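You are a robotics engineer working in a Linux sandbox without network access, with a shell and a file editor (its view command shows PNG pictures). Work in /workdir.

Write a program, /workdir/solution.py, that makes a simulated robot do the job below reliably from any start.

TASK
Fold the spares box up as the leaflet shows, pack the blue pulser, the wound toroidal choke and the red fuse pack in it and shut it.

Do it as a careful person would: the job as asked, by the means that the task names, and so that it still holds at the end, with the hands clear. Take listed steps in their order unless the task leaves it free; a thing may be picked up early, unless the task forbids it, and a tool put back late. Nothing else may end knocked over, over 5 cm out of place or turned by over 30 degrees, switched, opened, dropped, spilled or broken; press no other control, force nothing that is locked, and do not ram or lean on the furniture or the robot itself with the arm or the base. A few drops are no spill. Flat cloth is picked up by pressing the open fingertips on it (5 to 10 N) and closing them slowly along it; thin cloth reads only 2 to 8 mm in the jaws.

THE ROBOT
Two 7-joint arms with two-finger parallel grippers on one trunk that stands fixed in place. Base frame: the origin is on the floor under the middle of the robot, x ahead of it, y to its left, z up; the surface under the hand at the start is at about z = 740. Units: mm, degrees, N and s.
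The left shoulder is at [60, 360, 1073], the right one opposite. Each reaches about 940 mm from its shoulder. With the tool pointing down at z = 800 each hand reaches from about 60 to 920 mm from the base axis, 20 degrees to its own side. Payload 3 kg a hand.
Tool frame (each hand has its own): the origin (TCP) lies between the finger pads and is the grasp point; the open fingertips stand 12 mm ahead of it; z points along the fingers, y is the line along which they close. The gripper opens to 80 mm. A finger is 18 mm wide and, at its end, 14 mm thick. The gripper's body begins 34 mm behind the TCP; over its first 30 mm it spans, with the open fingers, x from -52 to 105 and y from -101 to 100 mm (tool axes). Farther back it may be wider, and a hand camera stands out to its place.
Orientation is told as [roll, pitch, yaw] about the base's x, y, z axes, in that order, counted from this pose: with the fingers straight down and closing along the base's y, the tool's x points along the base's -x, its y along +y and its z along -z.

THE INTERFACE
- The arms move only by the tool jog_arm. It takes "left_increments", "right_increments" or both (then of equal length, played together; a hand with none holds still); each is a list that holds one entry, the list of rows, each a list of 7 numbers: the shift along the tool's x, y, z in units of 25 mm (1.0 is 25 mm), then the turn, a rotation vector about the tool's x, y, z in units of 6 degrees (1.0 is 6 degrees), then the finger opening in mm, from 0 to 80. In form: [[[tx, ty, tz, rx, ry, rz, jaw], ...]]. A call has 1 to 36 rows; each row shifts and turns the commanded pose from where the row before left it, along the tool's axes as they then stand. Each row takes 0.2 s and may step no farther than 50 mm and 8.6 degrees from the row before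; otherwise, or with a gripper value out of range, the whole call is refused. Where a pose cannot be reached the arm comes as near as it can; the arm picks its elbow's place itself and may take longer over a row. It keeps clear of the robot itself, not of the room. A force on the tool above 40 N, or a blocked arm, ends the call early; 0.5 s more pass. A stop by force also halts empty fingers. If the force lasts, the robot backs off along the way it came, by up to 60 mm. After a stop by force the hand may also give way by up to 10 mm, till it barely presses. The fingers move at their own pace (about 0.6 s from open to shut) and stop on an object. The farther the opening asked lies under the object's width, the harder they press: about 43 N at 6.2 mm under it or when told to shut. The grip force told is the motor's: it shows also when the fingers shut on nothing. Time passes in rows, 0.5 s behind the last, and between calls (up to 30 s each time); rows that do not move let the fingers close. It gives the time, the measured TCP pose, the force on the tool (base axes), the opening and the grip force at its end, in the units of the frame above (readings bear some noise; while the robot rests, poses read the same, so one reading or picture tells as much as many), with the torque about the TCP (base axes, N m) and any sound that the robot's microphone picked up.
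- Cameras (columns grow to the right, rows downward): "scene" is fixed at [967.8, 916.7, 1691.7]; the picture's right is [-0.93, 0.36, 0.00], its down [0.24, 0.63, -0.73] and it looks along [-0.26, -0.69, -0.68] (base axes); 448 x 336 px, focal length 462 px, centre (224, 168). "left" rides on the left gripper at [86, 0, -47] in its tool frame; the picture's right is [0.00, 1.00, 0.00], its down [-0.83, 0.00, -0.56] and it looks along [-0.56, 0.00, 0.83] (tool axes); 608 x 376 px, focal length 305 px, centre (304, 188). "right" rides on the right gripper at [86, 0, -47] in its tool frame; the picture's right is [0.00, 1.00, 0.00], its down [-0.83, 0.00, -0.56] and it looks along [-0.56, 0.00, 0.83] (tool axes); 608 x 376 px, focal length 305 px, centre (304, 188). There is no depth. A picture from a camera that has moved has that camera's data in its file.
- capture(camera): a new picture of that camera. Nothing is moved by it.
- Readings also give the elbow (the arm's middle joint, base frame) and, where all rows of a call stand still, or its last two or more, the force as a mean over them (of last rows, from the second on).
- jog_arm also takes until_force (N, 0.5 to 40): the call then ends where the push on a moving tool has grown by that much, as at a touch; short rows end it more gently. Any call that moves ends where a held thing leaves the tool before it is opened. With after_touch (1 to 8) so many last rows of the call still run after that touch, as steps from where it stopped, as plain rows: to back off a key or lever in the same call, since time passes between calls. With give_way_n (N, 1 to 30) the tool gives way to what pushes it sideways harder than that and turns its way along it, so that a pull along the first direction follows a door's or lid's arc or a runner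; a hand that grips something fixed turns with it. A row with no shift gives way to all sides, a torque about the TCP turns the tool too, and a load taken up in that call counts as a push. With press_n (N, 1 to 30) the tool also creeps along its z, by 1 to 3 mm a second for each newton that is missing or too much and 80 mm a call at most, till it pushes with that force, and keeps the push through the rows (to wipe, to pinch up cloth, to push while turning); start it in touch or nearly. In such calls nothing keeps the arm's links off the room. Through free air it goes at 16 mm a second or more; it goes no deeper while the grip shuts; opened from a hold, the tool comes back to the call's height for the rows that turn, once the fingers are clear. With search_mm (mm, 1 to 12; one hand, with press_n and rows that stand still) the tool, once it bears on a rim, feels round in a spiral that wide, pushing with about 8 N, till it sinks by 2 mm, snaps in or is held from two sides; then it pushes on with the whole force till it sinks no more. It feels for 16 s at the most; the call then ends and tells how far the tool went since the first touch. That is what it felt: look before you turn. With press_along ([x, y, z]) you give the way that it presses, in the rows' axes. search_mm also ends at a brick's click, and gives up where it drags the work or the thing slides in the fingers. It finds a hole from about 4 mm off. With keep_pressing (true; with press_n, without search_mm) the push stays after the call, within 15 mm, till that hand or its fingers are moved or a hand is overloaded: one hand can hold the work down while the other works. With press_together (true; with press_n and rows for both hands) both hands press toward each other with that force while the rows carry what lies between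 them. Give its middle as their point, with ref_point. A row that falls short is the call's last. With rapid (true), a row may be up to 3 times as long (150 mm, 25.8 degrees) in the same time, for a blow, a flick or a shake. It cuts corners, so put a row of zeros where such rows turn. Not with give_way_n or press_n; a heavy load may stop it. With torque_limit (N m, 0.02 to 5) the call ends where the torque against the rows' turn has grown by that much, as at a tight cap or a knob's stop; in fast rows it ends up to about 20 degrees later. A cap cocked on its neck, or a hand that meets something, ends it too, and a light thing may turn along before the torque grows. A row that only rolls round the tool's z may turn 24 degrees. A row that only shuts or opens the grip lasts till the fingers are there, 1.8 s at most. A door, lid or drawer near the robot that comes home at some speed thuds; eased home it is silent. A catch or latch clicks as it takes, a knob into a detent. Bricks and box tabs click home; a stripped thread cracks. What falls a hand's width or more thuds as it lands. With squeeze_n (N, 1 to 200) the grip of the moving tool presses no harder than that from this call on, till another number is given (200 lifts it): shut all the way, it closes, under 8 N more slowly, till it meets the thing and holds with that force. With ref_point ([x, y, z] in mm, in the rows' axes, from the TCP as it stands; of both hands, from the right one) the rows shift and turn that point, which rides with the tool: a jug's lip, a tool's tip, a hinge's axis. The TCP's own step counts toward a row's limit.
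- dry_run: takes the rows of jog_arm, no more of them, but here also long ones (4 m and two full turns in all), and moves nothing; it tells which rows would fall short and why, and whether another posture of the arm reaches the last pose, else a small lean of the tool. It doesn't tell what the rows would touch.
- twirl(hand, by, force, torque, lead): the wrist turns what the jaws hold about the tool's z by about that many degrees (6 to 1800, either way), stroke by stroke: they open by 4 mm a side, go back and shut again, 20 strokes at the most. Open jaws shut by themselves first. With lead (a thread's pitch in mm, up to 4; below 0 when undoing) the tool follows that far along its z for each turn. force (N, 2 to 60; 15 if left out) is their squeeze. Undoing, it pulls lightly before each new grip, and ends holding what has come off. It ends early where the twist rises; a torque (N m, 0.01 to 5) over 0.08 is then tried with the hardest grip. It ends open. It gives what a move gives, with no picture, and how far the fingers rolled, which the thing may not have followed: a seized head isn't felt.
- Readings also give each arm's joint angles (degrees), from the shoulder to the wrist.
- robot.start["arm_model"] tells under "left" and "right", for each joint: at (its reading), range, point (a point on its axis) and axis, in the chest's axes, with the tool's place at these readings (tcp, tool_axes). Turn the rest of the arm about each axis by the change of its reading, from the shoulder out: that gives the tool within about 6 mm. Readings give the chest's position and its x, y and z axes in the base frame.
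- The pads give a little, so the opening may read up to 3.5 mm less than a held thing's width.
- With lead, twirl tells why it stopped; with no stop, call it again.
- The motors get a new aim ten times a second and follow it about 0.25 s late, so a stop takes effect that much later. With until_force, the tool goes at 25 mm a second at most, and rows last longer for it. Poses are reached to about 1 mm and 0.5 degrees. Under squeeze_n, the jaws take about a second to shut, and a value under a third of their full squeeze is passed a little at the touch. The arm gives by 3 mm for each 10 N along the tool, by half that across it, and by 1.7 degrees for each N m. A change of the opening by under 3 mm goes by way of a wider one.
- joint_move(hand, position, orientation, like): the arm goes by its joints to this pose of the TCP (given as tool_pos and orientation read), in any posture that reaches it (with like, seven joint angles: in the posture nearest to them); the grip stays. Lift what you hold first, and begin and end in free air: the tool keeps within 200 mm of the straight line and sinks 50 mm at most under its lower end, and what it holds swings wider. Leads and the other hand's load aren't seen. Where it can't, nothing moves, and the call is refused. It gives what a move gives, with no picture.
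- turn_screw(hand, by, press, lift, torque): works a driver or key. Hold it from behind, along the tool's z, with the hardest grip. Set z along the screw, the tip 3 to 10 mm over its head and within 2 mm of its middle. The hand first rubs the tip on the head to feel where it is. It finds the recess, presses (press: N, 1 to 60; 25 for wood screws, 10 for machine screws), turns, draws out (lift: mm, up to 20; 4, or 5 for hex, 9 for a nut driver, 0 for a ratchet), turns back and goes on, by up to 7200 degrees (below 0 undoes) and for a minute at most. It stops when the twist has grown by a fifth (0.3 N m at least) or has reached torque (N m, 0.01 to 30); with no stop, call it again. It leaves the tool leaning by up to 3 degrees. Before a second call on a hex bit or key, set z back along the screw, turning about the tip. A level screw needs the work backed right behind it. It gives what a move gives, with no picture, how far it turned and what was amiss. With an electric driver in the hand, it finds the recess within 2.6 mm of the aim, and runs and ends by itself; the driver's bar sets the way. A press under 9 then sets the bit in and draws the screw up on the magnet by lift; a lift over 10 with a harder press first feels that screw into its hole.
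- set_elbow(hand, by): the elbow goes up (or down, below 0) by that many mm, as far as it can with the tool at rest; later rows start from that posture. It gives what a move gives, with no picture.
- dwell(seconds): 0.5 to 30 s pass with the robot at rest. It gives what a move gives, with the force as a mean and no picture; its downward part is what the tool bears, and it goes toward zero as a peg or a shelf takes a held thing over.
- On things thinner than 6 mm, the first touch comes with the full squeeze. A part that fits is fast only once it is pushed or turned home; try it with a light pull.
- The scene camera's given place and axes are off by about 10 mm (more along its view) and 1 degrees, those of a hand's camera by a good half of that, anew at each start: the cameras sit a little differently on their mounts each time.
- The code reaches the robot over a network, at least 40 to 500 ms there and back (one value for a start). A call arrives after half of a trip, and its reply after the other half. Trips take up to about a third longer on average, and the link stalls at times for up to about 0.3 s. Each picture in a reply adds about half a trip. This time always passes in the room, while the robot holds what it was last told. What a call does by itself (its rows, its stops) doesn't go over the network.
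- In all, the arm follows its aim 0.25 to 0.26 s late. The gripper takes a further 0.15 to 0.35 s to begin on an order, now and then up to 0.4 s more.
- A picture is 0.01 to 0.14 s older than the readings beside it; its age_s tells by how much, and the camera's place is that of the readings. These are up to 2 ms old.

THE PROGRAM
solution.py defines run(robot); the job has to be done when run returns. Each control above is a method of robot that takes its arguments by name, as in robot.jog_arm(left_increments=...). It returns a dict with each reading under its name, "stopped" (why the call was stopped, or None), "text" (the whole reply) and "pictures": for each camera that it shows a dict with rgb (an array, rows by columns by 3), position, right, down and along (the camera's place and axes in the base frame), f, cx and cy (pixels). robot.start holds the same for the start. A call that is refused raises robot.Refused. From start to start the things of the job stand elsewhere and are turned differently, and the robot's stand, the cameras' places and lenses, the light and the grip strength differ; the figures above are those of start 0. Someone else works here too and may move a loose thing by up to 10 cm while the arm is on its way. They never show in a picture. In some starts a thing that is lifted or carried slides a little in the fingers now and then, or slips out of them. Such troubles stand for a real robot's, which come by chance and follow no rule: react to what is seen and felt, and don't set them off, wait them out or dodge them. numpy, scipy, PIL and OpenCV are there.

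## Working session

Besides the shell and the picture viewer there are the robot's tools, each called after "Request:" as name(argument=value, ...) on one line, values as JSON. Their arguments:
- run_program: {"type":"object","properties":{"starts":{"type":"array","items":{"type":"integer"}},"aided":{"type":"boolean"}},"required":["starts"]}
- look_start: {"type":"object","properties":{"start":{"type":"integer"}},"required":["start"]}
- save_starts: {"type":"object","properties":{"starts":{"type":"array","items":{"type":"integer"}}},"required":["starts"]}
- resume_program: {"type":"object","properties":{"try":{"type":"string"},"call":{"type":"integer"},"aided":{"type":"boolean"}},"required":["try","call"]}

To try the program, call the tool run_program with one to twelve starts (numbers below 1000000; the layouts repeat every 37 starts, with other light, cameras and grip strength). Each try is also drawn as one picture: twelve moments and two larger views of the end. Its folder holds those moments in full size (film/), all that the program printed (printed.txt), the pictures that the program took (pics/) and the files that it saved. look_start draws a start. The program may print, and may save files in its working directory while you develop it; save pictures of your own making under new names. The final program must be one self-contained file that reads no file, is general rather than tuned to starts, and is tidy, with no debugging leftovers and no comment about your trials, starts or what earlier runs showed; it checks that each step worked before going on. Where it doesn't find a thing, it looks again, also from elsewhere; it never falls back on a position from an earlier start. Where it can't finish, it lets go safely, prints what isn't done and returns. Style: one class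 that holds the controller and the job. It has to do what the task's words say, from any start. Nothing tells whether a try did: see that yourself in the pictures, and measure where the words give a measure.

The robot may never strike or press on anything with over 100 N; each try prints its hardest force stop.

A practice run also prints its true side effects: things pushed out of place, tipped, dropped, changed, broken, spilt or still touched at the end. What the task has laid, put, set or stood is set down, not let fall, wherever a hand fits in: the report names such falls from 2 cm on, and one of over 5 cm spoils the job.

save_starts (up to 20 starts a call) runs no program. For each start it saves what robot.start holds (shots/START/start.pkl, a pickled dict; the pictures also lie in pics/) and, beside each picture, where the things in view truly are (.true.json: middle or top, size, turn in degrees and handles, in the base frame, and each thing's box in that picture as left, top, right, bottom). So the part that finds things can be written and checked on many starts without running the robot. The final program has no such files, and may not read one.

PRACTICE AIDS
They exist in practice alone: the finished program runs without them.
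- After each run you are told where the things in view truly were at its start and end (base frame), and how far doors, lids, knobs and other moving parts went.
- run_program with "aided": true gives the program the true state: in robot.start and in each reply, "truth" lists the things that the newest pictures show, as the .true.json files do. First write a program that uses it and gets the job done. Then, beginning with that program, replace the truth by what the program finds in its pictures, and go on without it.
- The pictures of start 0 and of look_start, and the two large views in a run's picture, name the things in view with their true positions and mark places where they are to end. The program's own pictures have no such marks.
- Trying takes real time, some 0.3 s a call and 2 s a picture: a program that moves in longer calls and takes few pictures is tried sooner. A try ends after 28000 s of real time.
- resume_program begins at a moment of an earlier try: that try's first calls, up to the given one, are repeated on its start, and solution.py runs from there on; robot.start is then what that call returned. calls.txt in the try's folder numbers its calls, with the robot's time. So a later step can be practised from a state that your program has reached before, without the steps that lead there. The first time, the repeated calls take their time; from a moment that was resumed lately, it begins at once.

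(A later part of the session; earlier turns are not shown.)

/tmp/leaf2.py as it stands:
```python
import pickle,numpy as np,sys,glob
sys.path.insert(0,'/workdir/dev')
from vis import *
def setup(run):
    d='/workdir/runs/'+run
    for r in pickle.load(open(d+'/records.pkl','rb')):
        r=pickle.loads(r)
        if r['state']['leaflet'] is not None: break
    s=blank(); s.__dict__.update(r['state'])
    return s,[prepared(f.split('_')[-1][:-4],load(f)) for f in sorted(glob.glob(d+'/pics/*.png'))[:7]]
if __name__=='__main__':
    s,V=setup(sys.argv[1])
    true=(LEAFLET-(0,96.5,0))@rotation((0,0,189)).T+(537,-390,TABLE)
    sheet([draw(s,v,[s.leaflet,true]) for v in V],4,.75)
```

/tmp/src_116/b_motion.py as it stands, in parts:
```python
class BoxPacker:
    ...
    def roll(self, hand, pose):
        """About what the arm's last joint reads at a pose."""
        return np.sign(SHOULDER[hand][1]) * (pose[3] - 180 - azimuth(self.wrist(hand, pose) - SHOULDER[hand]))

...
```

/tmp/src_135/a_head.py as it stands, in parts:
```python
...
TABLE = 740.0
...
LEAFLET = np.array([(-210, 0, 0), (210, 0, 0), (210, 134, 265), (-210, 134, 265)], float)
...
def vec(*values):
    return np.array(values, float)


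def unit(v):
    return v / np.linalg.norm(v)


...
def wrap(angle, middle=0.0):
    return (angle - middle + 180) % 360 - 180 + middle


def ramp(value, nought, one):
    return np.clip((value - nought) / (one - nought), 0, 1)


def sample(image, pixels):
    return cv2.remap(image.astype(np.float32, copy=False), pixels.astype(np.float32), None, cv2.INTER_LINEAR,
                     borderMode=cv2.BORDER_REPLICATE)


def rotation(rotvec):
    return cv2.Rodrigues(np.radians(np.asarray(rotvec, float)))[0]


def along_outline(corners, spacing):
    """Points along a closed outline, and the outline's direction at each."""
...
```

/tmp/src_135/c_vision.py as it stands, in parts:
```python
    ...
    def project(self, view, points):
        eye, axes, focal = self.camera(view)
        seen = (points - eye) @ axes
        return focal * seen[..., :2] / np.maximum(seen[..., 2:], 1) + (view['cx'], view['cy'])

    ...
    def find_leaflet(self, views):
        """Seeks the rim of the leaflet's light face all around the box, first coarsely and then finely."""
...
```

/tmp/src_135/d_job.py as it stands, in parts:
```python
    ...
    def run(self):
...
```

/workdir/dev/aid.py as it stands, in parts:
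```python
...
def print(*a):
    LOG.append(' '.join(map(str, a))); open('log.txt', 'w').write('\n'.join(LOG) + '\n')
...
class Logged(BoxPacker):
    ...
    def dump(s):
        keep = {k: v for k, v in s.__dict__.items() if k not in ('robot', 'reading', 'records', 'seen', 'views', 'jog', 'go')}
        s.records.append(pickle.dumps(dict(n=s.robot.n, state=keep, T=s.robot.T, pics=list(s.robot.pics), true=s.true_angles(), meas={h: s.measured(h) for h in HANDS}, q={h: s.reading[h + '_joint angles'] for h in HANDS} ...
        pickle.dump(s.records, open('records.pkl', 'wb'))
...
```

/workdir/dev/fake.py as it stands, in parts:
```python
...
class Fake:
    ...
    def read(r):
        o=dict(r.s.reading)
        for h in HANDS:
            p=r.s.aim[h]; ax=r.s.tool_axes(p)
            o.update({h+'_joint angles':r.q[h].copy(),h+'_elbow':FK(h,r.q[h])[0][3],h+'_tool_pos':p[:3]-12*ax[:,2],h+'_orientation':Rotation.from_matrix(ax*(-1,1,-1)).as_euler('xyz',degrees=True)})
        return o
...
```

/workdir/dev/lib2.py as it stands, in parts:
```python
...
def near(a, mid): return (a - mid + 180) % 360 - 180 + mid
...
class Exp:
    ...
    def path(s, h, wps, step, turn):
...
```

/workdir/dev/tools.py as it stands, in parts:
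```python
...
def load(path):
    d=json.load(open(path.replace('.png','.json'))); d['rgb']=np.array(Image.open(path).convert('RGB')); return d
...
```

View /workdir/pics/a.png

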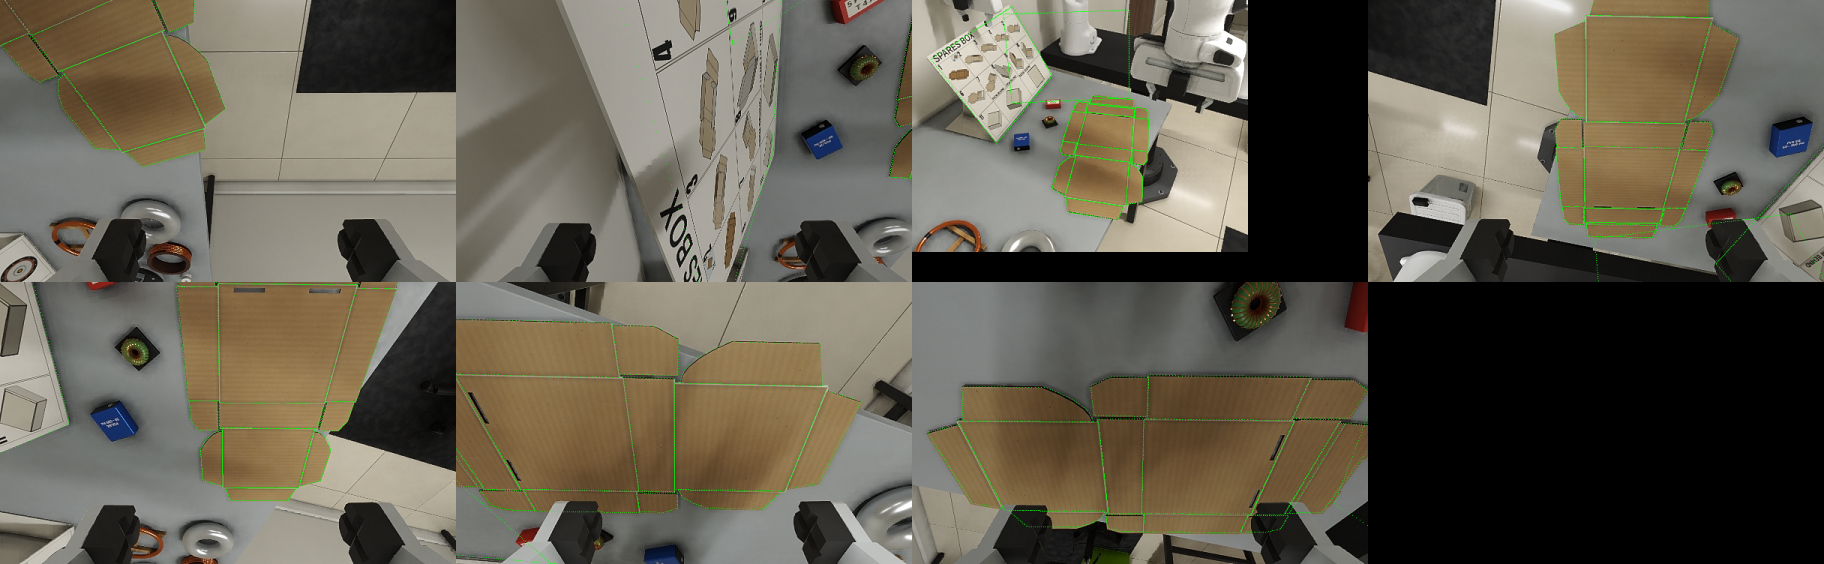

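```bash
cd /workdir && cat > /tmp/leaf3.py <<'P'
import sys,os,json; os.environ['OMP_NUM_THREADS']=os.environ['OPENBLAS_NUM_THREADS']='1'
sys.path.insert(0,'/tmp')
from leaf2 import *
from multiprocessing import Pool
cv2.setNumThreads(1)
def truth(n):
    for f in glob.glob(f'/workdir/shots/{n%37}/pics/*.true.json'):
        J=json.load(open(f)); J=J if isinstance(J,list) else next(v for v in J.values() if isinstance(v,list))
        for t in J:
            if t['name']=='leaflet': return t
rim, directions = along_outline(LEAFLET, 40)
inward = np.cross(unit(np.cross(directions[0], -directions[-1])), directions)
def job(run):
    try: s,V=setup(run)
    except Exception as e: return
    t=truth(int(run.split('start')[1]))
    if t is None or len(V)<7: return
    foot=rotation((0,0,t['yaw']))@(0,-96.5,0)+(*t['centre'][:2],TABLE)
    F=[cv2.morphologyEx(v['light'], cv2.MORPH_CLOSE, np.ones((5, 5))) for v in V]
    gap=14; places=vec(0,290,0)+np.mgrid[-300:300:gap,-130:130:gap,:1].reshape(3,-1).T
    out=[];near=[];meta=[]
    for yaw in range(0,360,4):
        axes=rotation((0,0,yaw)); sc=np.zeros((4,len(places)))
        bands=[(places[:, None] + rim + inward * step) @ axes.T + s.origin for step in (gap, -gap)]
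        for v,light in zip(V,F):
            inner, outer = (s.project(v, b) for b in bands)
            framed = ((outer > 0) & (outer < light.shape[::-1])).all(2)
            li=sample(light, inner); rise = li - sample(light, outer)
            sc[0]+=(framed * np.clip(np.where(rim[:, 2] > 60, abs(rise) / 2, rise) - .04, -.1, .15)).sum(1)
            fi=((inner > 0) & (inner < light.shape[::-1])).all(2)
            med=v.setdefault('med',np.median(light)) if 'med' not in v else v['med']
            sc[1]+=(fi*ramp(li-med,-.2,-.6)).sum(1)
            sc[2]+=(fi*ramp(abs(sample(v['warmth'],inner)),.3,.5)).sum(1)
            sc[3]+=(fi*np.minimum(abs(li-np.roll(li,1,1)),.3)).sum(1)
        out.append(sc); near.append((np.linalg.norm(places@axes.T+s.origin-foot,axis=1)<35)*(abs(wrap(yaw-t['yaw']))<6))
    return run,np.concatenate(out,1).astype('f4'),np.concatenate(near)
if __name__=='__main__':
    runs=[d.split('/')[-1] for p in ('103','109','115','118','126','135') for d in sorted(glob.glob(f'/workdir/runs/{p}*'))]
    R=[r for r in Pool(2).map(job,runs) if r]; pickle.dump(R,open('/tmp/leaf3.pkl','wb')); print(len(R),len(runs))
P
time python3 /tmp/leaf3.py; cat > /tmp/leaf4.py <<'P'
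import pickle,numpy as np
R=pickle.load(open('/tmp/leaf3.pkl','rb'))
for w in [(1,0,0,0),(1,-.1,0,0),(1,0,-.1,0),(1,0,0,-.3),(1,0,0,-.6),(1,-.1,-.1,0),(1,-.2,-.2,0),(1,-.1,-.1,-.3),(1,-.1,-.1,-.6)]:
    m=sorted((round(float((np.array(w)@sc)[n].max()-(np.array(w)@sc)[~n].max()),1),r[:3]+r[9:]) for r,sc,n in R)
    print(w,m[:6],'median',m[len(m)//2][0])
P
python3 /tmp/leaf4.py
```

```text
53 68
(1, 0, 0, 0) [(0.9, '118300'), (1.0, '103130'), (1.0, '109189'), (1.1, '126292'), (1.5, '126290'), (1.6, '103115')] median 2.1
(1, -0.1, 0, 0) [(1.0, '126292'), (1.1, '109189'), (1.3, '103130'), (1.5, '118300'), (1.6, '115295'), (1.6, '126290')] median 2.2
(1, 0, -0.1, 0) [(0.9, '118300'), (1.1, '109189'), (1.1, '126292'), (1.2, '103130'), (1.5, '126290'), (1.6, '103115')] median 2.1
(1, 0, 0, -0.3) [(0.9, '109189'), (1.4, '118300'), (1.5, '103112'), (1.6, '103130'), (1.6, '126292'), (1.8, '103115')] median 2.4
(1, 0, 0, -0.6) [(0.6, '109189'), (1.1, '103112'), (1.3, '118279'), (1.4, '103130'), (1.4, '115279'), (1.4, '118300')] median 2.6
(1, -0.1, -0.1, 0) [(1.0, '126292'), (1.2, '109189'), (1.5, '103130'), (1.5, '118300'), (1.6, '115295'), (1.6, '126290')] median 2.2
(1, -0.2, -0.2, 0) [(0.9, '126292'), (1.5, '103112'), (1.5, '109189'), (1.6, '103130'), (1.6, '109205'), (1.6, '115295')] median 2.3
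(1, -0.1, -0.1, -0.3) [(1.3, '103112'), (1.4, '109189'), (1.5, '126292'), (1.6, '103130'), (1.8, '115295'), (1.9, '103115')] median 2.5
(1, -0.1, -0.1, -0.6) [(0.8, '109189'), (1.0, '103112'), (1.3, '118279'), (1.4, '103130'), (1.4, '115279'), (1.4, '118300')] median 2.7
real	0m58.038s
user	1m47.074s
sys	0m0.326s
```

```bash
cd /workdir && python3 - <<'P'
import re
t=open('/tmp/leaf3.py').read()
t=t.replace("rim, directions =","""    for f in sorted(glob.glob('/workdir/runs/1*/records.pkl')):
        if int(f.split('start')[1].split('/')[0])%37==n%37:
            T=pickle.loads(pickle.load(open(f,'rb'))[-1])['T']
            if 'leaflet' in T: return T['leaflet']
rim, directions =""",1)
open('/tmp/leaf3.py','w').write(t)
P
python3 /tmp/leaf3.py; python3 /tmp/leaf4.py
```

```text
68 68
(1, 0, 0, 0) [(0.2, '126277'), (0.2, '135277'), (0.5, '115265'), (0.5, '135265'), (0.9, '118300'), (1.0, '103130')] median 2.1
(1, -0.1, 0, 0) [(0.6, '115265'), (0.6, '135265'), (1.0, '126289'), (1.0, '126292'), (1.0, '135289'), (1.1, '109189')] median 2.1
(1, 0, -0.1, 0) [(0.5, '115265'), (0.5, '135265'), (0.7, '126277'), (0.7, '135277'), (0.9, '118300'), (1.1, '109189')] median 2.1
(1, 0, 0, -0.3) [(0.8, '135265'), (0.9, '109189'), (0.9, '115265'), (1.3, '126289'), (1.3, '135289'), (1.4, '118300')] median 2.4
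(1, 0, 0, -0.6) [(0.6, '109189'), (1.1, '103112'), (1.2, '115265'), (1.2, '135265'), (1.3, '118279'), (1.4, '103130')] median 2.6
(1, -0.1, -0.1, 0) [(0.6, '115265'), (0.6, '135265'), (1.0, '126289'), (1.0, '126292'), (1.0, '135289'), (1.2, '109189')] median 2.1
(1, -0.2, -0.2, 0) [(0.7, '115265'), (0.7, '135265'), (0.9, '126289'), (0.9, '126292'), (1.0, '135289'), (1.5, '103112')] median 2.3
(1, -0.1, -0.1, -0.3) [(0.9, '135265'), (1.0, '115265'), (1.2, '126289'), (1.2, '135289'), (1.3, '103112'), (1.4, '109189')] median 2.5
(1, -0.1, -0.1, -0.6) [(0.8, '109189'), (1.0, '103112'), (1.1, '135265'), (1.2, '115265'), (1.3, '118279'), (1.4, '103130')] median 2.7
```

```bash
cd /workdir && python3 - <<'P'
import sys; sys.path.insert(0,'/tmp')
from leaf2 import *
s,V=setup('135_start280'); print(s.leaflet.round().tolist()); s.find_leaflet(V); print(s.leaflet.round().tolist())
for r,sc,n in pickle.load(open('/tmp/leaf3.pkl','rb')):
    if r.endswith(('280','265','277')): print(r,sc[0][n].max(),sc[0][~n].max(), np.flatnonzero(~n)[sc[0][~n].argmax()]//817*4)
P
head -12 runs/135_start280/log.txt | cut -c1-120; ls runs/135_start280/pics | grep png | head -12 | tr '\n' ' '
```

```text
[[540.0, -354.0, 740.0], [313.0, 10.0, 740.0], [197.0, -63.0, 1010.0], [424.0, -426.0, 1010.0]]
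[[732.0, -258.0, 740.0], [309.0, -325.0, 740.0], [331.0, -460.0, 1010.0], [754.0, -393.0, 1010.0]]
115_start265 5.234172 4.709993 228
118_start280 6.509163 4.5262904 196
126_start277 5.3728294 5.1618176 116
135_start265 5.176469 4.6945148 228
135_start277 5.3591785 5.1175184 116
135_start280 6.5769825 4.5192947 196
#1 look_over t6 B[154.2 -82.3 294.5] F[0 0 0] w80 A[-249.2  130.5  298.2] F[0 0 0] w80 | box=[  6 111]178t0
#2 station t14 B[  57.7 -115.5  260.1] F[0 0 0] w80 A[-57.8 124.7 259.9] F[ 1  0 -1] w80 | el=2
#5 station t20 B[ 90.6 -34.2 147.2] F[0 0 0] w80 A[-127.4   34.7  148.4] F[ 0  0 -1] w80 | er=2
#11 look_over t25 A[-85.  142.2 294.4] F[0 0 0] w80 B[134.8  78.5 296.1] F[ 0 -1  1] w80 | box=[ 0 -1]-1t0
#12 station t31 A[-55.2 125.1 258.4] F[0 1 0] w80 B[  56.8 -113.7  261. ] F[ 0 -1  0] w80 | er=-2
#13 joint_move right [ 36. -10.   1. 140.   0.  51.  19.]
#16 station t38 A[-130.6   34.1  151.3] F[-1  0 -1] w80 B[ 88.8 -34.1 151. ] F[1 0 0] w80 | er=0
#18 part pulser True [-0.7  0.5  1.2]  least0.6
#18 part choke True [-0.7  2.6  7. ]  least0.6
#18 part pack True [-0.5  1.2  0.6]  least0.6
yaw 288 [513.   12.7 740. ] left 1 err[0.  0.7 0.2] 
#19 station t48 A[-48.7 230.6 131.1] F[0 0 0] w60 B[ 46.8 -19.4 130.5] F[0 0 0] w60 | box=[1 0]-0t0
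000_left.png 000_right.png 000_scene.png 005_left.png 006_right.png 009_left.png 010_right.png 011_left.png 012_right.png 013_scene.png 018_left.png 019_right.png 
```

```bash
cd /workdir && wc -l src/* && cat src/a_head.py && cat src/b_motion.py
```

```text
  219 src/a_head.py
  260 src/b_motion.py
  317 src/c_vision.py
  579 src/d_job.py
    4 src/e_run.py
 1379 total
"""Folds the spares box up, packs the three parts into it and shuts it.

The job is planned in the box frame: its origin lies on the table under the middle of the box's
floor, y points to the lid and z up. The "lid hand" works from the +y and -x sides and the "tray
hand" from the -y and +x sides; x is mirrored where that keeps the arms from crossing.

A hand's pose is [x, y, z, az, lx, ly, jaw]: the point between the fingertips, the azimuth of its
camera, the lean of its wrist toward x and y, and the opening. Units are mm, degrees and N.
"""
import contextlib
import itertools
import re

import cv2
import numpy as np
from scipy.optimize import differential_evolution
from scipy.spatial.transform import Rotation

HANDS = ('left', 'right')
CAMERAS = (*HANDS, 'scene')
BACKDROP, INNER_FACE, OUTER_FACE = range(3)
FINGER_ROW = 284  # the fingers fill a hand's picture from here down
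GOOD_FIT, POOR_FIT = .66, .55  # shares of the box's edges that the pictures bear out
CAMERA_SPREAD = (5, 5, 5, .7, .7, .7, 2.5)
POSE = ('x', 'y', 'z', 'az', 'lx', 'ly', 'jaw')
CALL_ROWS = 36
TABLE = 740.0
SHOULDER = {'left': np.array([60., 360, 1073]), 'right': np.array([60., -360, 1073])}
MID_ROLL = -45.0  # the middle of the last joint's range
MID_AZIMUTH = {'left': 97., 'right': 263.}  # a camera's azimuth at that roll, with the hand over the box
UPPER_ARM, FOREARM = 327.0, 393.0
ELBOW_CRANKS = (14.3, 12.5)  # angles by which the elbow lies off the axes of the upper arm and the forearm
ARM_CRAMPED, ARM_SPAN = 275.0, 708.0  # from shoulder to wrist, nearly folded and nearly stretched
HIGH_Z = 260.0  # fingertips at this height keep the gripper above the leaflet
PARKING = {'left': ((430, 340, 1040), (440, 430, 1040)), 'right': ((470, -170, 1030), (530, -260, 1250))}
HOVER = 76.0  # height over a grasp from which the last look is taken
FINGER = 9.0  # half a finger's width
FINGER_END = 14.0  # a fingertip's thickness
SKIM = 0.9  # height at which a fingertip meets the edge of flat card

# The blank's creases, and the widths of the panels beyond them.
SIDE_X, SIDE_WIDTH = 81.5, 48.3
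WING_X, WING_WIDTH = 77.0, 39.5
FLAP_Y, FLAP_WIDTH = 275.2, 39.8
EAR_Y, WALL_Y, TOP_Y, INNER_Y = 75.7, 79.1, 127.2, 133.8
CARD = 3.0

# Each panel's parent, outward azimuth and outline from its crease on. Only the half at +x is given.
HALF_BLANK = {
    'floor': (None, 90, [(SIDE_X, -WALL_Y), (SIDE_X, WALL_Y)]),
    'front wall': ('floor', -90, [(83, -WALL_Y), (83, -TOP_Y)]),
    'wall top': ('front wall', -90, [(78.5, -TOP_Y), (78.5, -INNER_Y)]),
    'inner wall': ('wall top', -90, [(78.5, -INNER_Y), (75.5, -180)]),
    'back wall': ('floor', 90, [(SIDE_X, WALL_Y), (SIDE_X, TOP_Y)]),
    'lid': ('back wall', 90, [(WING_X, TOP_Y), (WING_X, FLAP_Y)]),
    'flap': ('lid', 90, [(72, FLAP_Y), (61, 315)]),
    '{} side': ('floor', 0, [(SIDE_X, -EAR_Y), (129.8, -EAR_Y), (129.8, EAR_Y), (SIDE_X, EAR_Y)]),
    '{} front ear': ('{} side', -90, [(84.7, -EAR_Y), (84.7, -135), (118, -135), (127.8, -116), (127.8, -EAR_Y)]),
    '{} back ear': ('{} side', 90, [(84.7, EAR_Y), (84.7, 131), (118, 131), (127.8, 112), (127.8, EAR_Y)]),
    '{} wing': ('lid', 0, [(WING_X, 132), (92, 137), (105, 152), (116.5, 174), (116.5, 254), (WING_X, 270)]),
}

FRONT, BACK = ('front wall', 'wall top', 'inner wall'), ('back wall', 'lid', 'flap')

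# The angles at which a panel may come to rest.
RANGES = {'floor': (0, 0), 'side': (0, 115), 'front ear': (-45, 115), 'back ear': (-45, 115),
          'front wall': (0, 93), 'wall top': (0, 95), 'inner wall': (0, 125),
          'back wall': (0, 92), 'lid': (-5, 120), 'wing': (0, 125), 'flap': (0, 110)}

# Size of each part, and its place in the box with the camera's azimuth there.
PULSER, CHOKE, FUSES = 'blue pulser', 'wound toroidal choke', 'red fuse pack'
PARTS = {PULSER: (46, 55, 21), CHOKE: (42, 42, 20), FUSES: (52, 30, 20)}
PLACES = {PULSER: (20, -25, -90), CHOKE: (26, 41, -90), FUSES: (-39, 12, 180)}

# The ways in which a part can lie, as rotation vectors.
FLAT = (0, 0, 0)
ON_A_SIDE = [(90, 0, 0), (0, 90, 0)]
TIPPED = {PULSER: ON_A_SIDE, CHOKE: [(104, 0, 0), (-104, 0, 0), (180, 0, 0)], FUSES: ON_A_SIDE}

# The leaflet's printed face, from the middle of its foot; it leans back toward +y.
LEAFLET = np.array([(-210, 0, 0), (210, 0, 0), (210, 134, 265), (-210, 134, 265)], float)

# The gripper's body, its camera and the wrist: spans in the tool's x and y and in height over the fingertips.
HAND_BOXES = [((-27, 27), (-100, 100), (46, 115)),
              ((-52, 105), (-25, 25), (52, 100)),
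              ((-52, 52), (-52, 52), (115, 280))]


def vec(*values):
    return np.array(values, float)


def unit(v):
    return v / np.linalg.norm(v)


def cos(degrees):
    return np.cos(np.radians(degrees))


def sin(degrees):
    return np.sin(np.radians(degrees))


def heading(degrees):
    return vec(cos(degrees), sin(degrees))


def azimuth(v):
    return np.degrees(np.arctan2(v[1], v[0]))


def corner_angle(a, b, opposite):
    return np.degrees(np.arccos(np.clip((a ** 2 + b ** 2 - opposite ** 2) / (2 * a * b), -1, 1)))


def wrap(angle, middle=0.0):
    return (angle - middle + 180) % 360 - 180 + middle


def ramp(value, nought, one):
    return np.clip((value - nought) / (one - nought), 0, 1)


def sample(image, pixels):
    return cv2.remap(image.astype(np.float32, copy=False), pixels.astype(np.float32), None, cv2.INTER_LINEAR,
                     borderMode=cv2.BORDER_REPLICATE)


def rotation(rotvec):
    return cv2.Rodrigues(np.radians(np.asarray(rotvec, float)))[0]


def along_outline(corners, spacing):
    """Points along a closed outline, and the outline's direction at each."""
    points, directions = [], []
    for start, end in zip(corners, np.roll(corners, -1, 0)):
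        count = int(np.linalg.norm(end - start) / spacing) + 1
        points += [start + (end - start) * (i + .5) / count for i in range(count)]
        directions += [unit(end - start)] * count
    return np.array(points), np.array(directions)


def rectangle(centre, yaw, size, z):
    corners = np.array([(-1, -1, 0), (1, -1, 0), (1, 1, 0), (-1, 1, 0)]) * size / 2
    return corners @ rotation((0, 0, yaw)).T + (*centre[:2], z)


def whole_blank():
    """Each panel's parent, a point on its crease, the crease's direction and the outline in the card's middle plane."""
    panels = {}
    for name, (parent, az, half) in HALF_BLANK.items():
        for word, side in (('left', -1), ('right', 1)):
            corners = half if '{}' in name else half + [(-x, y) for x, y in half[::-1]]
            outline = np.array([(side * x, y, CARD / 2) for x, y in corners])
            crease = vec(sin(az), -side * cos(az), 0)
            panels[name.format(word)] = parent and parent.format(word), outline[0], crease, outline
    return panels


def edge_samples(outline):
    """Pairs of close points along the edges of both faces."""
    points, directions = along_outline(outline, 7)
    pairs = np.stack([points, points + directions], 1)
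    return np.concatenate([pairs + (0, 0, side * CARD / 2) for side in (-1, 1)])


PANELS = whole_blank()
ANGLE_LIMITS = np.array([RANGES[re.sub('left |right ', '', name)] for name in PANELS], float)
EDGE_SAMPLES = {name: edge_samples(panel[3]) for name, panel in PANELS.items()}
CHOKE_RING = np.array([(*radius * heading(az), z) for radius, z in ((16, -2), (18, 2), (16, 6), (12, 8))
                       for az in range(0, 360, 20)])


def lowest(cost, bounds, guess, effort):
    guess = np.clip(guess, bounds[:, 0] + 1e-6, bounds[:, 1] - 1e-6)
    return differential_evolution(cost, bounds, x0=guess, popsize=7, maxiter=effort, tol=0, polish=False, seed=0).x


def prepared(camera, picture):
    """A picture, cut off above the fingers, with the colour maps that the fits use."""
    rgb = picture['rgb'][:FINGER_ROW if camera in HANDS else None]
    red, green, blue = np.moveaxis(np.log(cv2.GaussianBlur(rgb.astype(np.float32), (0, 0), .9) + 6), 2, 0)
    warmth, tint = red - blue, green - (red + blue) / 2
    greyish = (abs(warmth) < .3) & (abs(tint) < .1)
    if greyish.any():
        warmth, tint = warmth - np.percentile(warmth[greyish], 25), tint - np.median(tint[greyish])
    brown = ramp(warmth, .25, .42) * ramp(tint, -.08, -.02) * ramp(tint, .28, .2)
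    colours = {PULSER: warmth < -.4, CHOKE: tint > .11 + abs(warmth - .1) / 14, FUSES: (tint < -.2) & (warmth > .35)}
    step = 9 if camera in HANDS else 5
    grid = np.mgrid[4:rgb.shape[1]:step, 4:rgb.shape[0]:step].reshape(2, -1).T
    return dict(picture, camera=camera, position=vec(*picture['position']),
                axes=np.column_stack([picture[key] for key in ('right', 'down', 'along')]),
                light=green, warmth=warmth, grid=grid, brown=cv2.blur(brown, (5, 5))[grid[:, 1], grid[:, 0]],
                black=(green < np.median(green) - 1.1) & (abs(warmth) < .35), colours=colours)


def coloured_points(part, tilt, eye):
    """Points whose hull is what an eye sees of a part's colour, both from the part's middle.

    The pulser's ends are black. So is the choke's base, which counts when it may hide the ring.
    """
    signs, half = np.array(list(itertools.product((-1, 1), repeat=3))), vec(*PARTS[part]) / 2
    if part == CHOKE:
        return CHOKE_RING if tilt == FLAT else np.r_[CHOKE_RING, signs * (21, 21, 2.5) - (0, 0, 7.5)]
    if part == PULSER:
        return signs[(signs * eye > (half[0] + np.linalg.norm(eye) / 9, np.inf, 0)).any(1)] * (half - (0, 1.5, 0))
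    return signs * half


def shifted(pose, shift):
    return vec(*pose[:3] + shift, *pose[3:])


def to(x=None, y=None, z=None, **more):
    """A waypoint in the box frame; what it leaves out stays as it is. n is its least number of rows."""
    return {key: value for key, value in dict(x=x, y=y, z=z, **more).items() if value is not None}


class BoxPacker:
    def __init__(self, robot):
        self.robot = robot
        self.reading = robot.start
        self.aim = {hand: self.measured(hand) for hand in HANDS}
        self.origin, self.yaw, self.mirror = vec(0, 0, TABLE), 0.0, 1
        self.lid_hand, self.tray_hand = HANDS
        self.first_origin = self.origin
        self.angle = dict.fromkeys(PANELS, 0.0)
        self.free_z = HIGH_Z
        self.parts, self.leaflet = {}, None
        self.carrier, self.tried_grasps = None, []
        self.camera_fix = {camera: np.zeros(7) for camera in CAMERAS}  # shift, turn, per cent of focal length

    # ------------------------------------------------------------------ frames

    @property
    def box_axes(self):
        return rotation((0, 0, self.yaw)) * (self.mirror, 1, 1)

    @staticmethod
    def tool_axes(pose):
        return rotation((-pose[5], pose[4], 0)) @ rotation((0, 0, pose[3])) * (1, -1, -1)

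    @staticmethod
    def other(hand):
        return HANDS[1 - HANDS.index(hand)]

    def measured(self, hand):
        axes = Rotation.from_euler('xyz', self.reading[hand + '_orientation'], degrees=True).as_matrix()
        axes = axes * (-1, 1, -1)
        up = -axes[:, 2]
        lean = heading(azimuth(up)) * np.degrees(np.arctan2(np.hypot(*up[:2]), up[2]))
        camera = azimuth(rotation((lean[1], -lean[0], 0)) @ axes[:, 0])
        return vec(*(self.reading[hand + '_tool_pos'] - 12 * up), wrap(camera, MID_AZIMUTH[hand]), *lean,
                   np.clip(self.reading[hand + '_width'], 0, 80))

    def in_box(self, pose):
        axes = self.box_axes.T
        return vec(*axes @ (pose[:3] - self.origin), azimuth(axes[:2, :2] @ heading(pose[3])),
                   *axes[:2, :2] @ pose[4:6], pose[6])

    def in_base(self, hand, pose):
        axes = self.box_axes
        camera = wrap(azimuth(axes[:2, :2] @ heading(pose[3])), MID_AZIMUTH[hand])
        return vec(*(axes @ pose[:3] + self.origin), camera, *axes[:2, :2] @ pose[4:6], pose[6])

    def over_floor(self, point):
        return (abs(self.box_axes.T @ (point - self.origin)) < WALL_Y).all()

    def resolve(self, hand, waypoint, before=None):
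        """The pose in the base frame that a waypoint stands for."""
        local = self.in_box(self.aim[hand] if before is None else before)
        return self.in_base(hand, vec(*(waypoint.get(key, value) for key, value in zip(POSE, local))))

    def waypoint(self, pose):
        return dict(zip(POSE, self.in_box(pose)))

    def place(self, hand):
        return self.in_box(self.measured(hand))

    def force(self, hand):
        return self.box_axes.T @ self.reading[hand + '_force']

    def wrist(self, hand, pose):
        axes = self.tool_axes(pose)
        top = pose[:3] - 222 * axes[:, 2]
        return top + 88 * unit(axes[:, :2] @ axes[:, :2].T @ (SHOULDER[hand] - top))

    def stretch(self, hand, pose):
        return np.linalg.norm(self.wrist(hand, pose) - SHOULDER[hand])

    def posture(self, hand, pose):
        """About what the joints read at a pose when the elbow points straight up."""
        reach = self.wrist(hand, pose) - SHOULDER[hand]
        span, az, side = min(np.linalg.norm(reach), ARM_SPAN + 4), azimuth(reach), np.sign(SHOULDER[hand][1])
        lift = np.degrees(np.arccos(unit(reach)[2])) - corner_angle(UPPER_ARM, span, FOREARM) - ELBOW_CRANKS[0]
        bend = 180 + sum(ELBOW_CRANKS) - corner_angle(UPPER_ARM, FOREARM, span)
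        tilt = 180 - lift - bend + pose[4:6] @ heading(az)
        return vec(-side * az, lift, 0, bend, 0, tilt, side * (pose[3] - 180 - az))

    def within_reach(self, hand, waypoint):
        """The waypoint, drawn in if far from the shoulder, or lowered if so close that the elbow would stick out."""
        pose = self.resolve(hand, waypoint)
        inward = (SHOULDER[hand] - pose[:3])[:2]
        over_leaflet = np.interp(abs(inward[1]), (55, 120), (HIGH_Z, 135))
        pose[2] = min(pose[2], TABLE + max(over_leaflet, np.linalg.norm(inward) - 190))
        while self.stretch(hand, pose) > ARM_SPAN:
            pose[:2] += 4 * unit(inward)
        return dict(waypoint, **to(*self.in_box(pose)[:3]))

    def lid_is_far(self):
        return self.box_axes[:2, 1] @ self.origin[:2] > 0

    def share_work(self):
        """The lid goes to the hand on the side that it points to."""
        leftward = heading(azimuth(self.origin) + 83)
        self.lid_hand, self.tray_hand = HANDS if heading(self.yaw + 90) @ leftward > 0 else HANDS[::-1]
        self.mirror = -1 if (heading(self.yaw) @ leftward > 0) == (self.lid_hand == 'left') else 1

    # ------------------------------------------------------------------ motion

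    def interpolate(self, hand, waypoints, before=None):
        pose, poses = self.aim[hand] if before is None else before, []
        for waypoint in waypoints:
            goal = self.resolve(hand, waypoint, pose)
            step = goal - pose
            rows = np.ceil(max(np.linalg.norm(step[:3]) / 40, np.linalg.norm(step[3:6]) / 7.5, waypoint.get('n', 1)))
            poses += [vec(*(pose + step * i / rows)[:6], goal[6]) for i in range(1, int(rows) + 1)]
            pose = goal
        return poses

    def increments(self, pose, poses):
        rows = []
        for goal in poses:
            old, new = self.tool_axes(pose), self.tool_axes(goal)
            shift = goal[:3] - pose[:3] - 12 * (new[:, 2] - old[:, 2])
            turn = Rotation.from_matrix(old.T @ new).as_rotvec(degrees=True)
            rows.append(vec(*old.T @ shift / 25, *turn / 6, goal[6]).tolist())
            pose = goal
        return [rows]

    def jog(self, tracks, **options):
        rows = {hand + '_increments': self.increments(self.aim[hand], poses) for hand, poses in tracks.items()}
        self.reading = self.robot.jog_arm(**rows, **options)
        self.aim.update({hand: poses[-1].copy() for hand, poses in tracks.items()})
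        text = self.reading['text']
        if self.reading['stopped'] or 'out of reach' in text:
            for hand in HANDS:
                self.aim[hand][:6] = self.measured(hand)[:6]
        return text

    def move(self, paths, resumes=2, **options):
        """Leads the hands through their waypoints together, going on after a passing jolt. Returns what was told."""
        tracks = {hand: self.interpolate(hand, waypoints) for hand, waypoints in paths.items()}
        told = ''
        while any(tracks.values()):
            rows = max(map(len, tracks.values()))
            tracks = {hand: poses + poses[-1:] * (rows - len(poses)) for hand, poses in tracks.items()}
            before = {hand: self.aim[hand].copy() for hand in HANDS}
            call = {hand: poses[:CALL_ROWS] for hand, poses in tracks.items()}
            text = self.jog(call, **options)
            told += text
            stop = self.reading['stopped'] or ''
            short = [hand for hand, poses in call.items() if np.linalg.norm((poses[-1] - self.aim[hand])[:3]) > 6]
            if not stop and not short:
                tracks = {hand: poses[CALL_ROWS:] for hand, poses in tracks.items()}
                continue
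            wound_up = re.search('(left|right) hand out of reach.*joint [13][, 0-9]* at its end', text)
            if resumes and re.search('the other arm|arm on something outside', text):
                for hand in HANDS:
                    self.raise_elbow(hand, -30, 400 if 'the other arm' in text else 40)
            elif resumes and not stop and wound_up:
                self.reading = self.robot.set_elbow(hand=wound_up.group(1), by=-50)
                if self.aim[wound_up.group(1)][2] > TABLE + 75:
                    self.untwist(wound_up.group(1))
            elif not resumes or not stop:
                raise InterruptedError('a hand was stopped' if stop else 'a hand could not reach its place')
            resumes, options = resumes - 1, {}
            row = re.search(r'row (\d+)', stop or text)
            done = max(0, (int(row.group(1)) if row else min(rows, CALL_ROWS)) - 2)
            for hand in HANDS:
                rest = ([before[hand]] + tracks[hand])[done:] if hand in tracks else [before[hand]]
                tracks[hand] = [self.aim[hand] + (rest[0] - self.aim[hand]) * i / 4 for i in (1, 2, 3)] + rest
        return told

    def go(self, hand, *waypoints, **options):
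        return self.move({hand: waypoints}, **options)

    def travel(self, hand, *waypoints):
        """Moves a hand through free air. Near the shoulder the elbow swings out, so it is put back every few rows."""
        poses = self.interpolate(hand, waypoints)
        while poses:
            rows = 3 if min(self.stretch(hand, pose) for pose in poses[:12]) < 480 else 12
            self.go(hand, *map(self.waypoint, poses[:rows]), resumes=0)
            poses = poses[rows:]
            if self.aim[hand][2] > TABLE + 125:
                self.untwist(hand)

    def raise_elbow(self, hand, least, most):
        """Raises an elbow that has swung outward by less or more than that."""
        outward = unit(np.cross((0, 0, SHOULDER[hand][1]), self.wrist(hand, self.aim[hand]) - SHOULDER[hand]))
        if not least < (self.reading[hand + '_elbow'] - SHOULDER[hand]) @ outward < most:
            self.reading = self.robot.set_elbow(hand=hand, by=100)

    def untwist(self, hand):
        """Turns back an arm that has rolled about itself, lest its elbow swing wide or a joint come to its end."""
        _, _, upper_roll, _, fore_roll, _, _ = self.reading[hand + '_joint angles']
        if abs(upper_roll) > 25 or abs(fore_roll) > 35:
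            like = self.posture(hand, self.aim[hand])
            here = dict(position=self.reading[hand + '_tool_pos'], orientation=self.reading[hand + '_orientation'])
            with contextlib.suppress(self.robot.Refused):
                self.reading = self.robot.joint_move(hand=hand, like=like.tolist(), **here)

    def upward(self, hand):
        return to(z=max(self.within_reach(hand, to(z=self.free_z))['z'], self.aim[hand][2] - TABLE), n=3)

    def rise(self):
        try:
            self.move({hand: [self.upward(hand)] for hand in HANDS})
        except InterruptedError:
            back = {hand: shifted(pose, 25 * unit(SHOULDER[hand] - pose[:3])) for hand, pose in self.aim.items()}
            self.move({hand: [to(*self.in_box(back[hand])[:3], n=3), self.upward(hand)] for hand in HANDS})

    def station(self, places, height=None):
        """Brings both hands above new places. Where one has to turn, they first make room for each other."""
        for hand in HANDS:
            self.untwist(hand)
        places = {hand: self.within_reach(hand, dict(place, z=height or self.free_z)) for hand, place in places.items()}
        goals = {hand: self.resolve(hand, places[hand]) for hand in HANDS}
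        paths = {hand: [self.upward(hand)] for hand in HANDS}
        steps = [goals[hand] - self.aim[hand] for hand in HANDS]
        if any(abs(step[3]) > 20 or step[2] < -50 for step in steps):
            rows = int(max(max(abs(step[3]) / 7, np.linalg.norm(step[:3]) / 35) for step in steps)) + 1
            for poses, n in ((self.aim, 4), (goals, rows)):
                local = {hand: self.in_box(poses[hand]) for hand in HANDS}
                apart = unit(vec(-1, 1))
                lack = max(0, 250 - (local[self.lid_hand] - local[self.tray_hand])[:2] @ apart)
                for hand, share in ((self.lid_hand, .5), (self.tray_hand, -.5)):
                    x, y = local[hand][:2] + apart * lack * share
                    z = max(self.free_z, places[hand]['z'], self.upward(hand)['z'])
                    paths[hand].append(self.within_reach(hand, to(x, y, z, az=local[hand][3], lx=0, ly=0, n=n)))
        self.move({hand: paths[hand] + [dict(places[hand], n=4)] for hand in HANDS})
        for hand in HANDS:
            self.untwist(hand)
            self.aim[hand][:6] += .4 * (self.measured(hand) - self.aim[hand])[:6]
        return places

    def hold_and_reach(self, worker, start, hold, height=CARD, press=20):
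        """The worker goes down to its start while the other hand pins the card to the table."""
        holder = self.other(worker)
        self.station({worker: start, holder: hold})
        self.move({worker: [dict(start, z=70)], holder: [dict(hold, z=70)]})
        for hand in HANDS:
            self.untwist(hand)
        touch = height + FINGER * sin(np.hypot(hold['lx'], hold['ly']))
        self.move({worker: [dict(start, z=start['z'] + 9, n=2), to(z=start['z'] + 3, n=3), to(z=start['z'], n=4)],
                   holder: [dict(hold, z=touch + 8, n=2), to(z=touch + 1, n=3), to(z=touch - press / 2.3, n=4)]})
        if self.force(holder)[2] < .8 * press:
            self.bear_on(holder, lambda depth: to(z=touch - depth), vec(0, 0, 1), press / 2.3 + 2.5, press - 1)

    def skim_table(self, hand, dip):
        """Brings the fingertips' lowest corner, dip under their middle, to just above the table top."""
        for _ in range(4):
            z = self.place(hand)[2] - dip
            if z < 1.4 and self.force(hand)[2] < 3:
                return
            self.aim[hand][2] += z - SKIM if z >= 1.4 else -.7
            self.go(hand, to(z=SKIM + dip, n=max(1, int(z * 1.5))))

    def bear_on(self, hand, waypoint_at, away, depth, push):
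        """Pushes deeper until the card pushes back along `away`; returns the depth that it took."""
        lack = 0
        for _ in range(3):
            depth += min(2.5, lack / 1.5)
            self.go(hand, dict(waypoint_at(depth), n=4), to(n=2), resumes=4)
            lack = push - self.force(hand) @ away
            if lack < 2.5:
                break
        return depth
```

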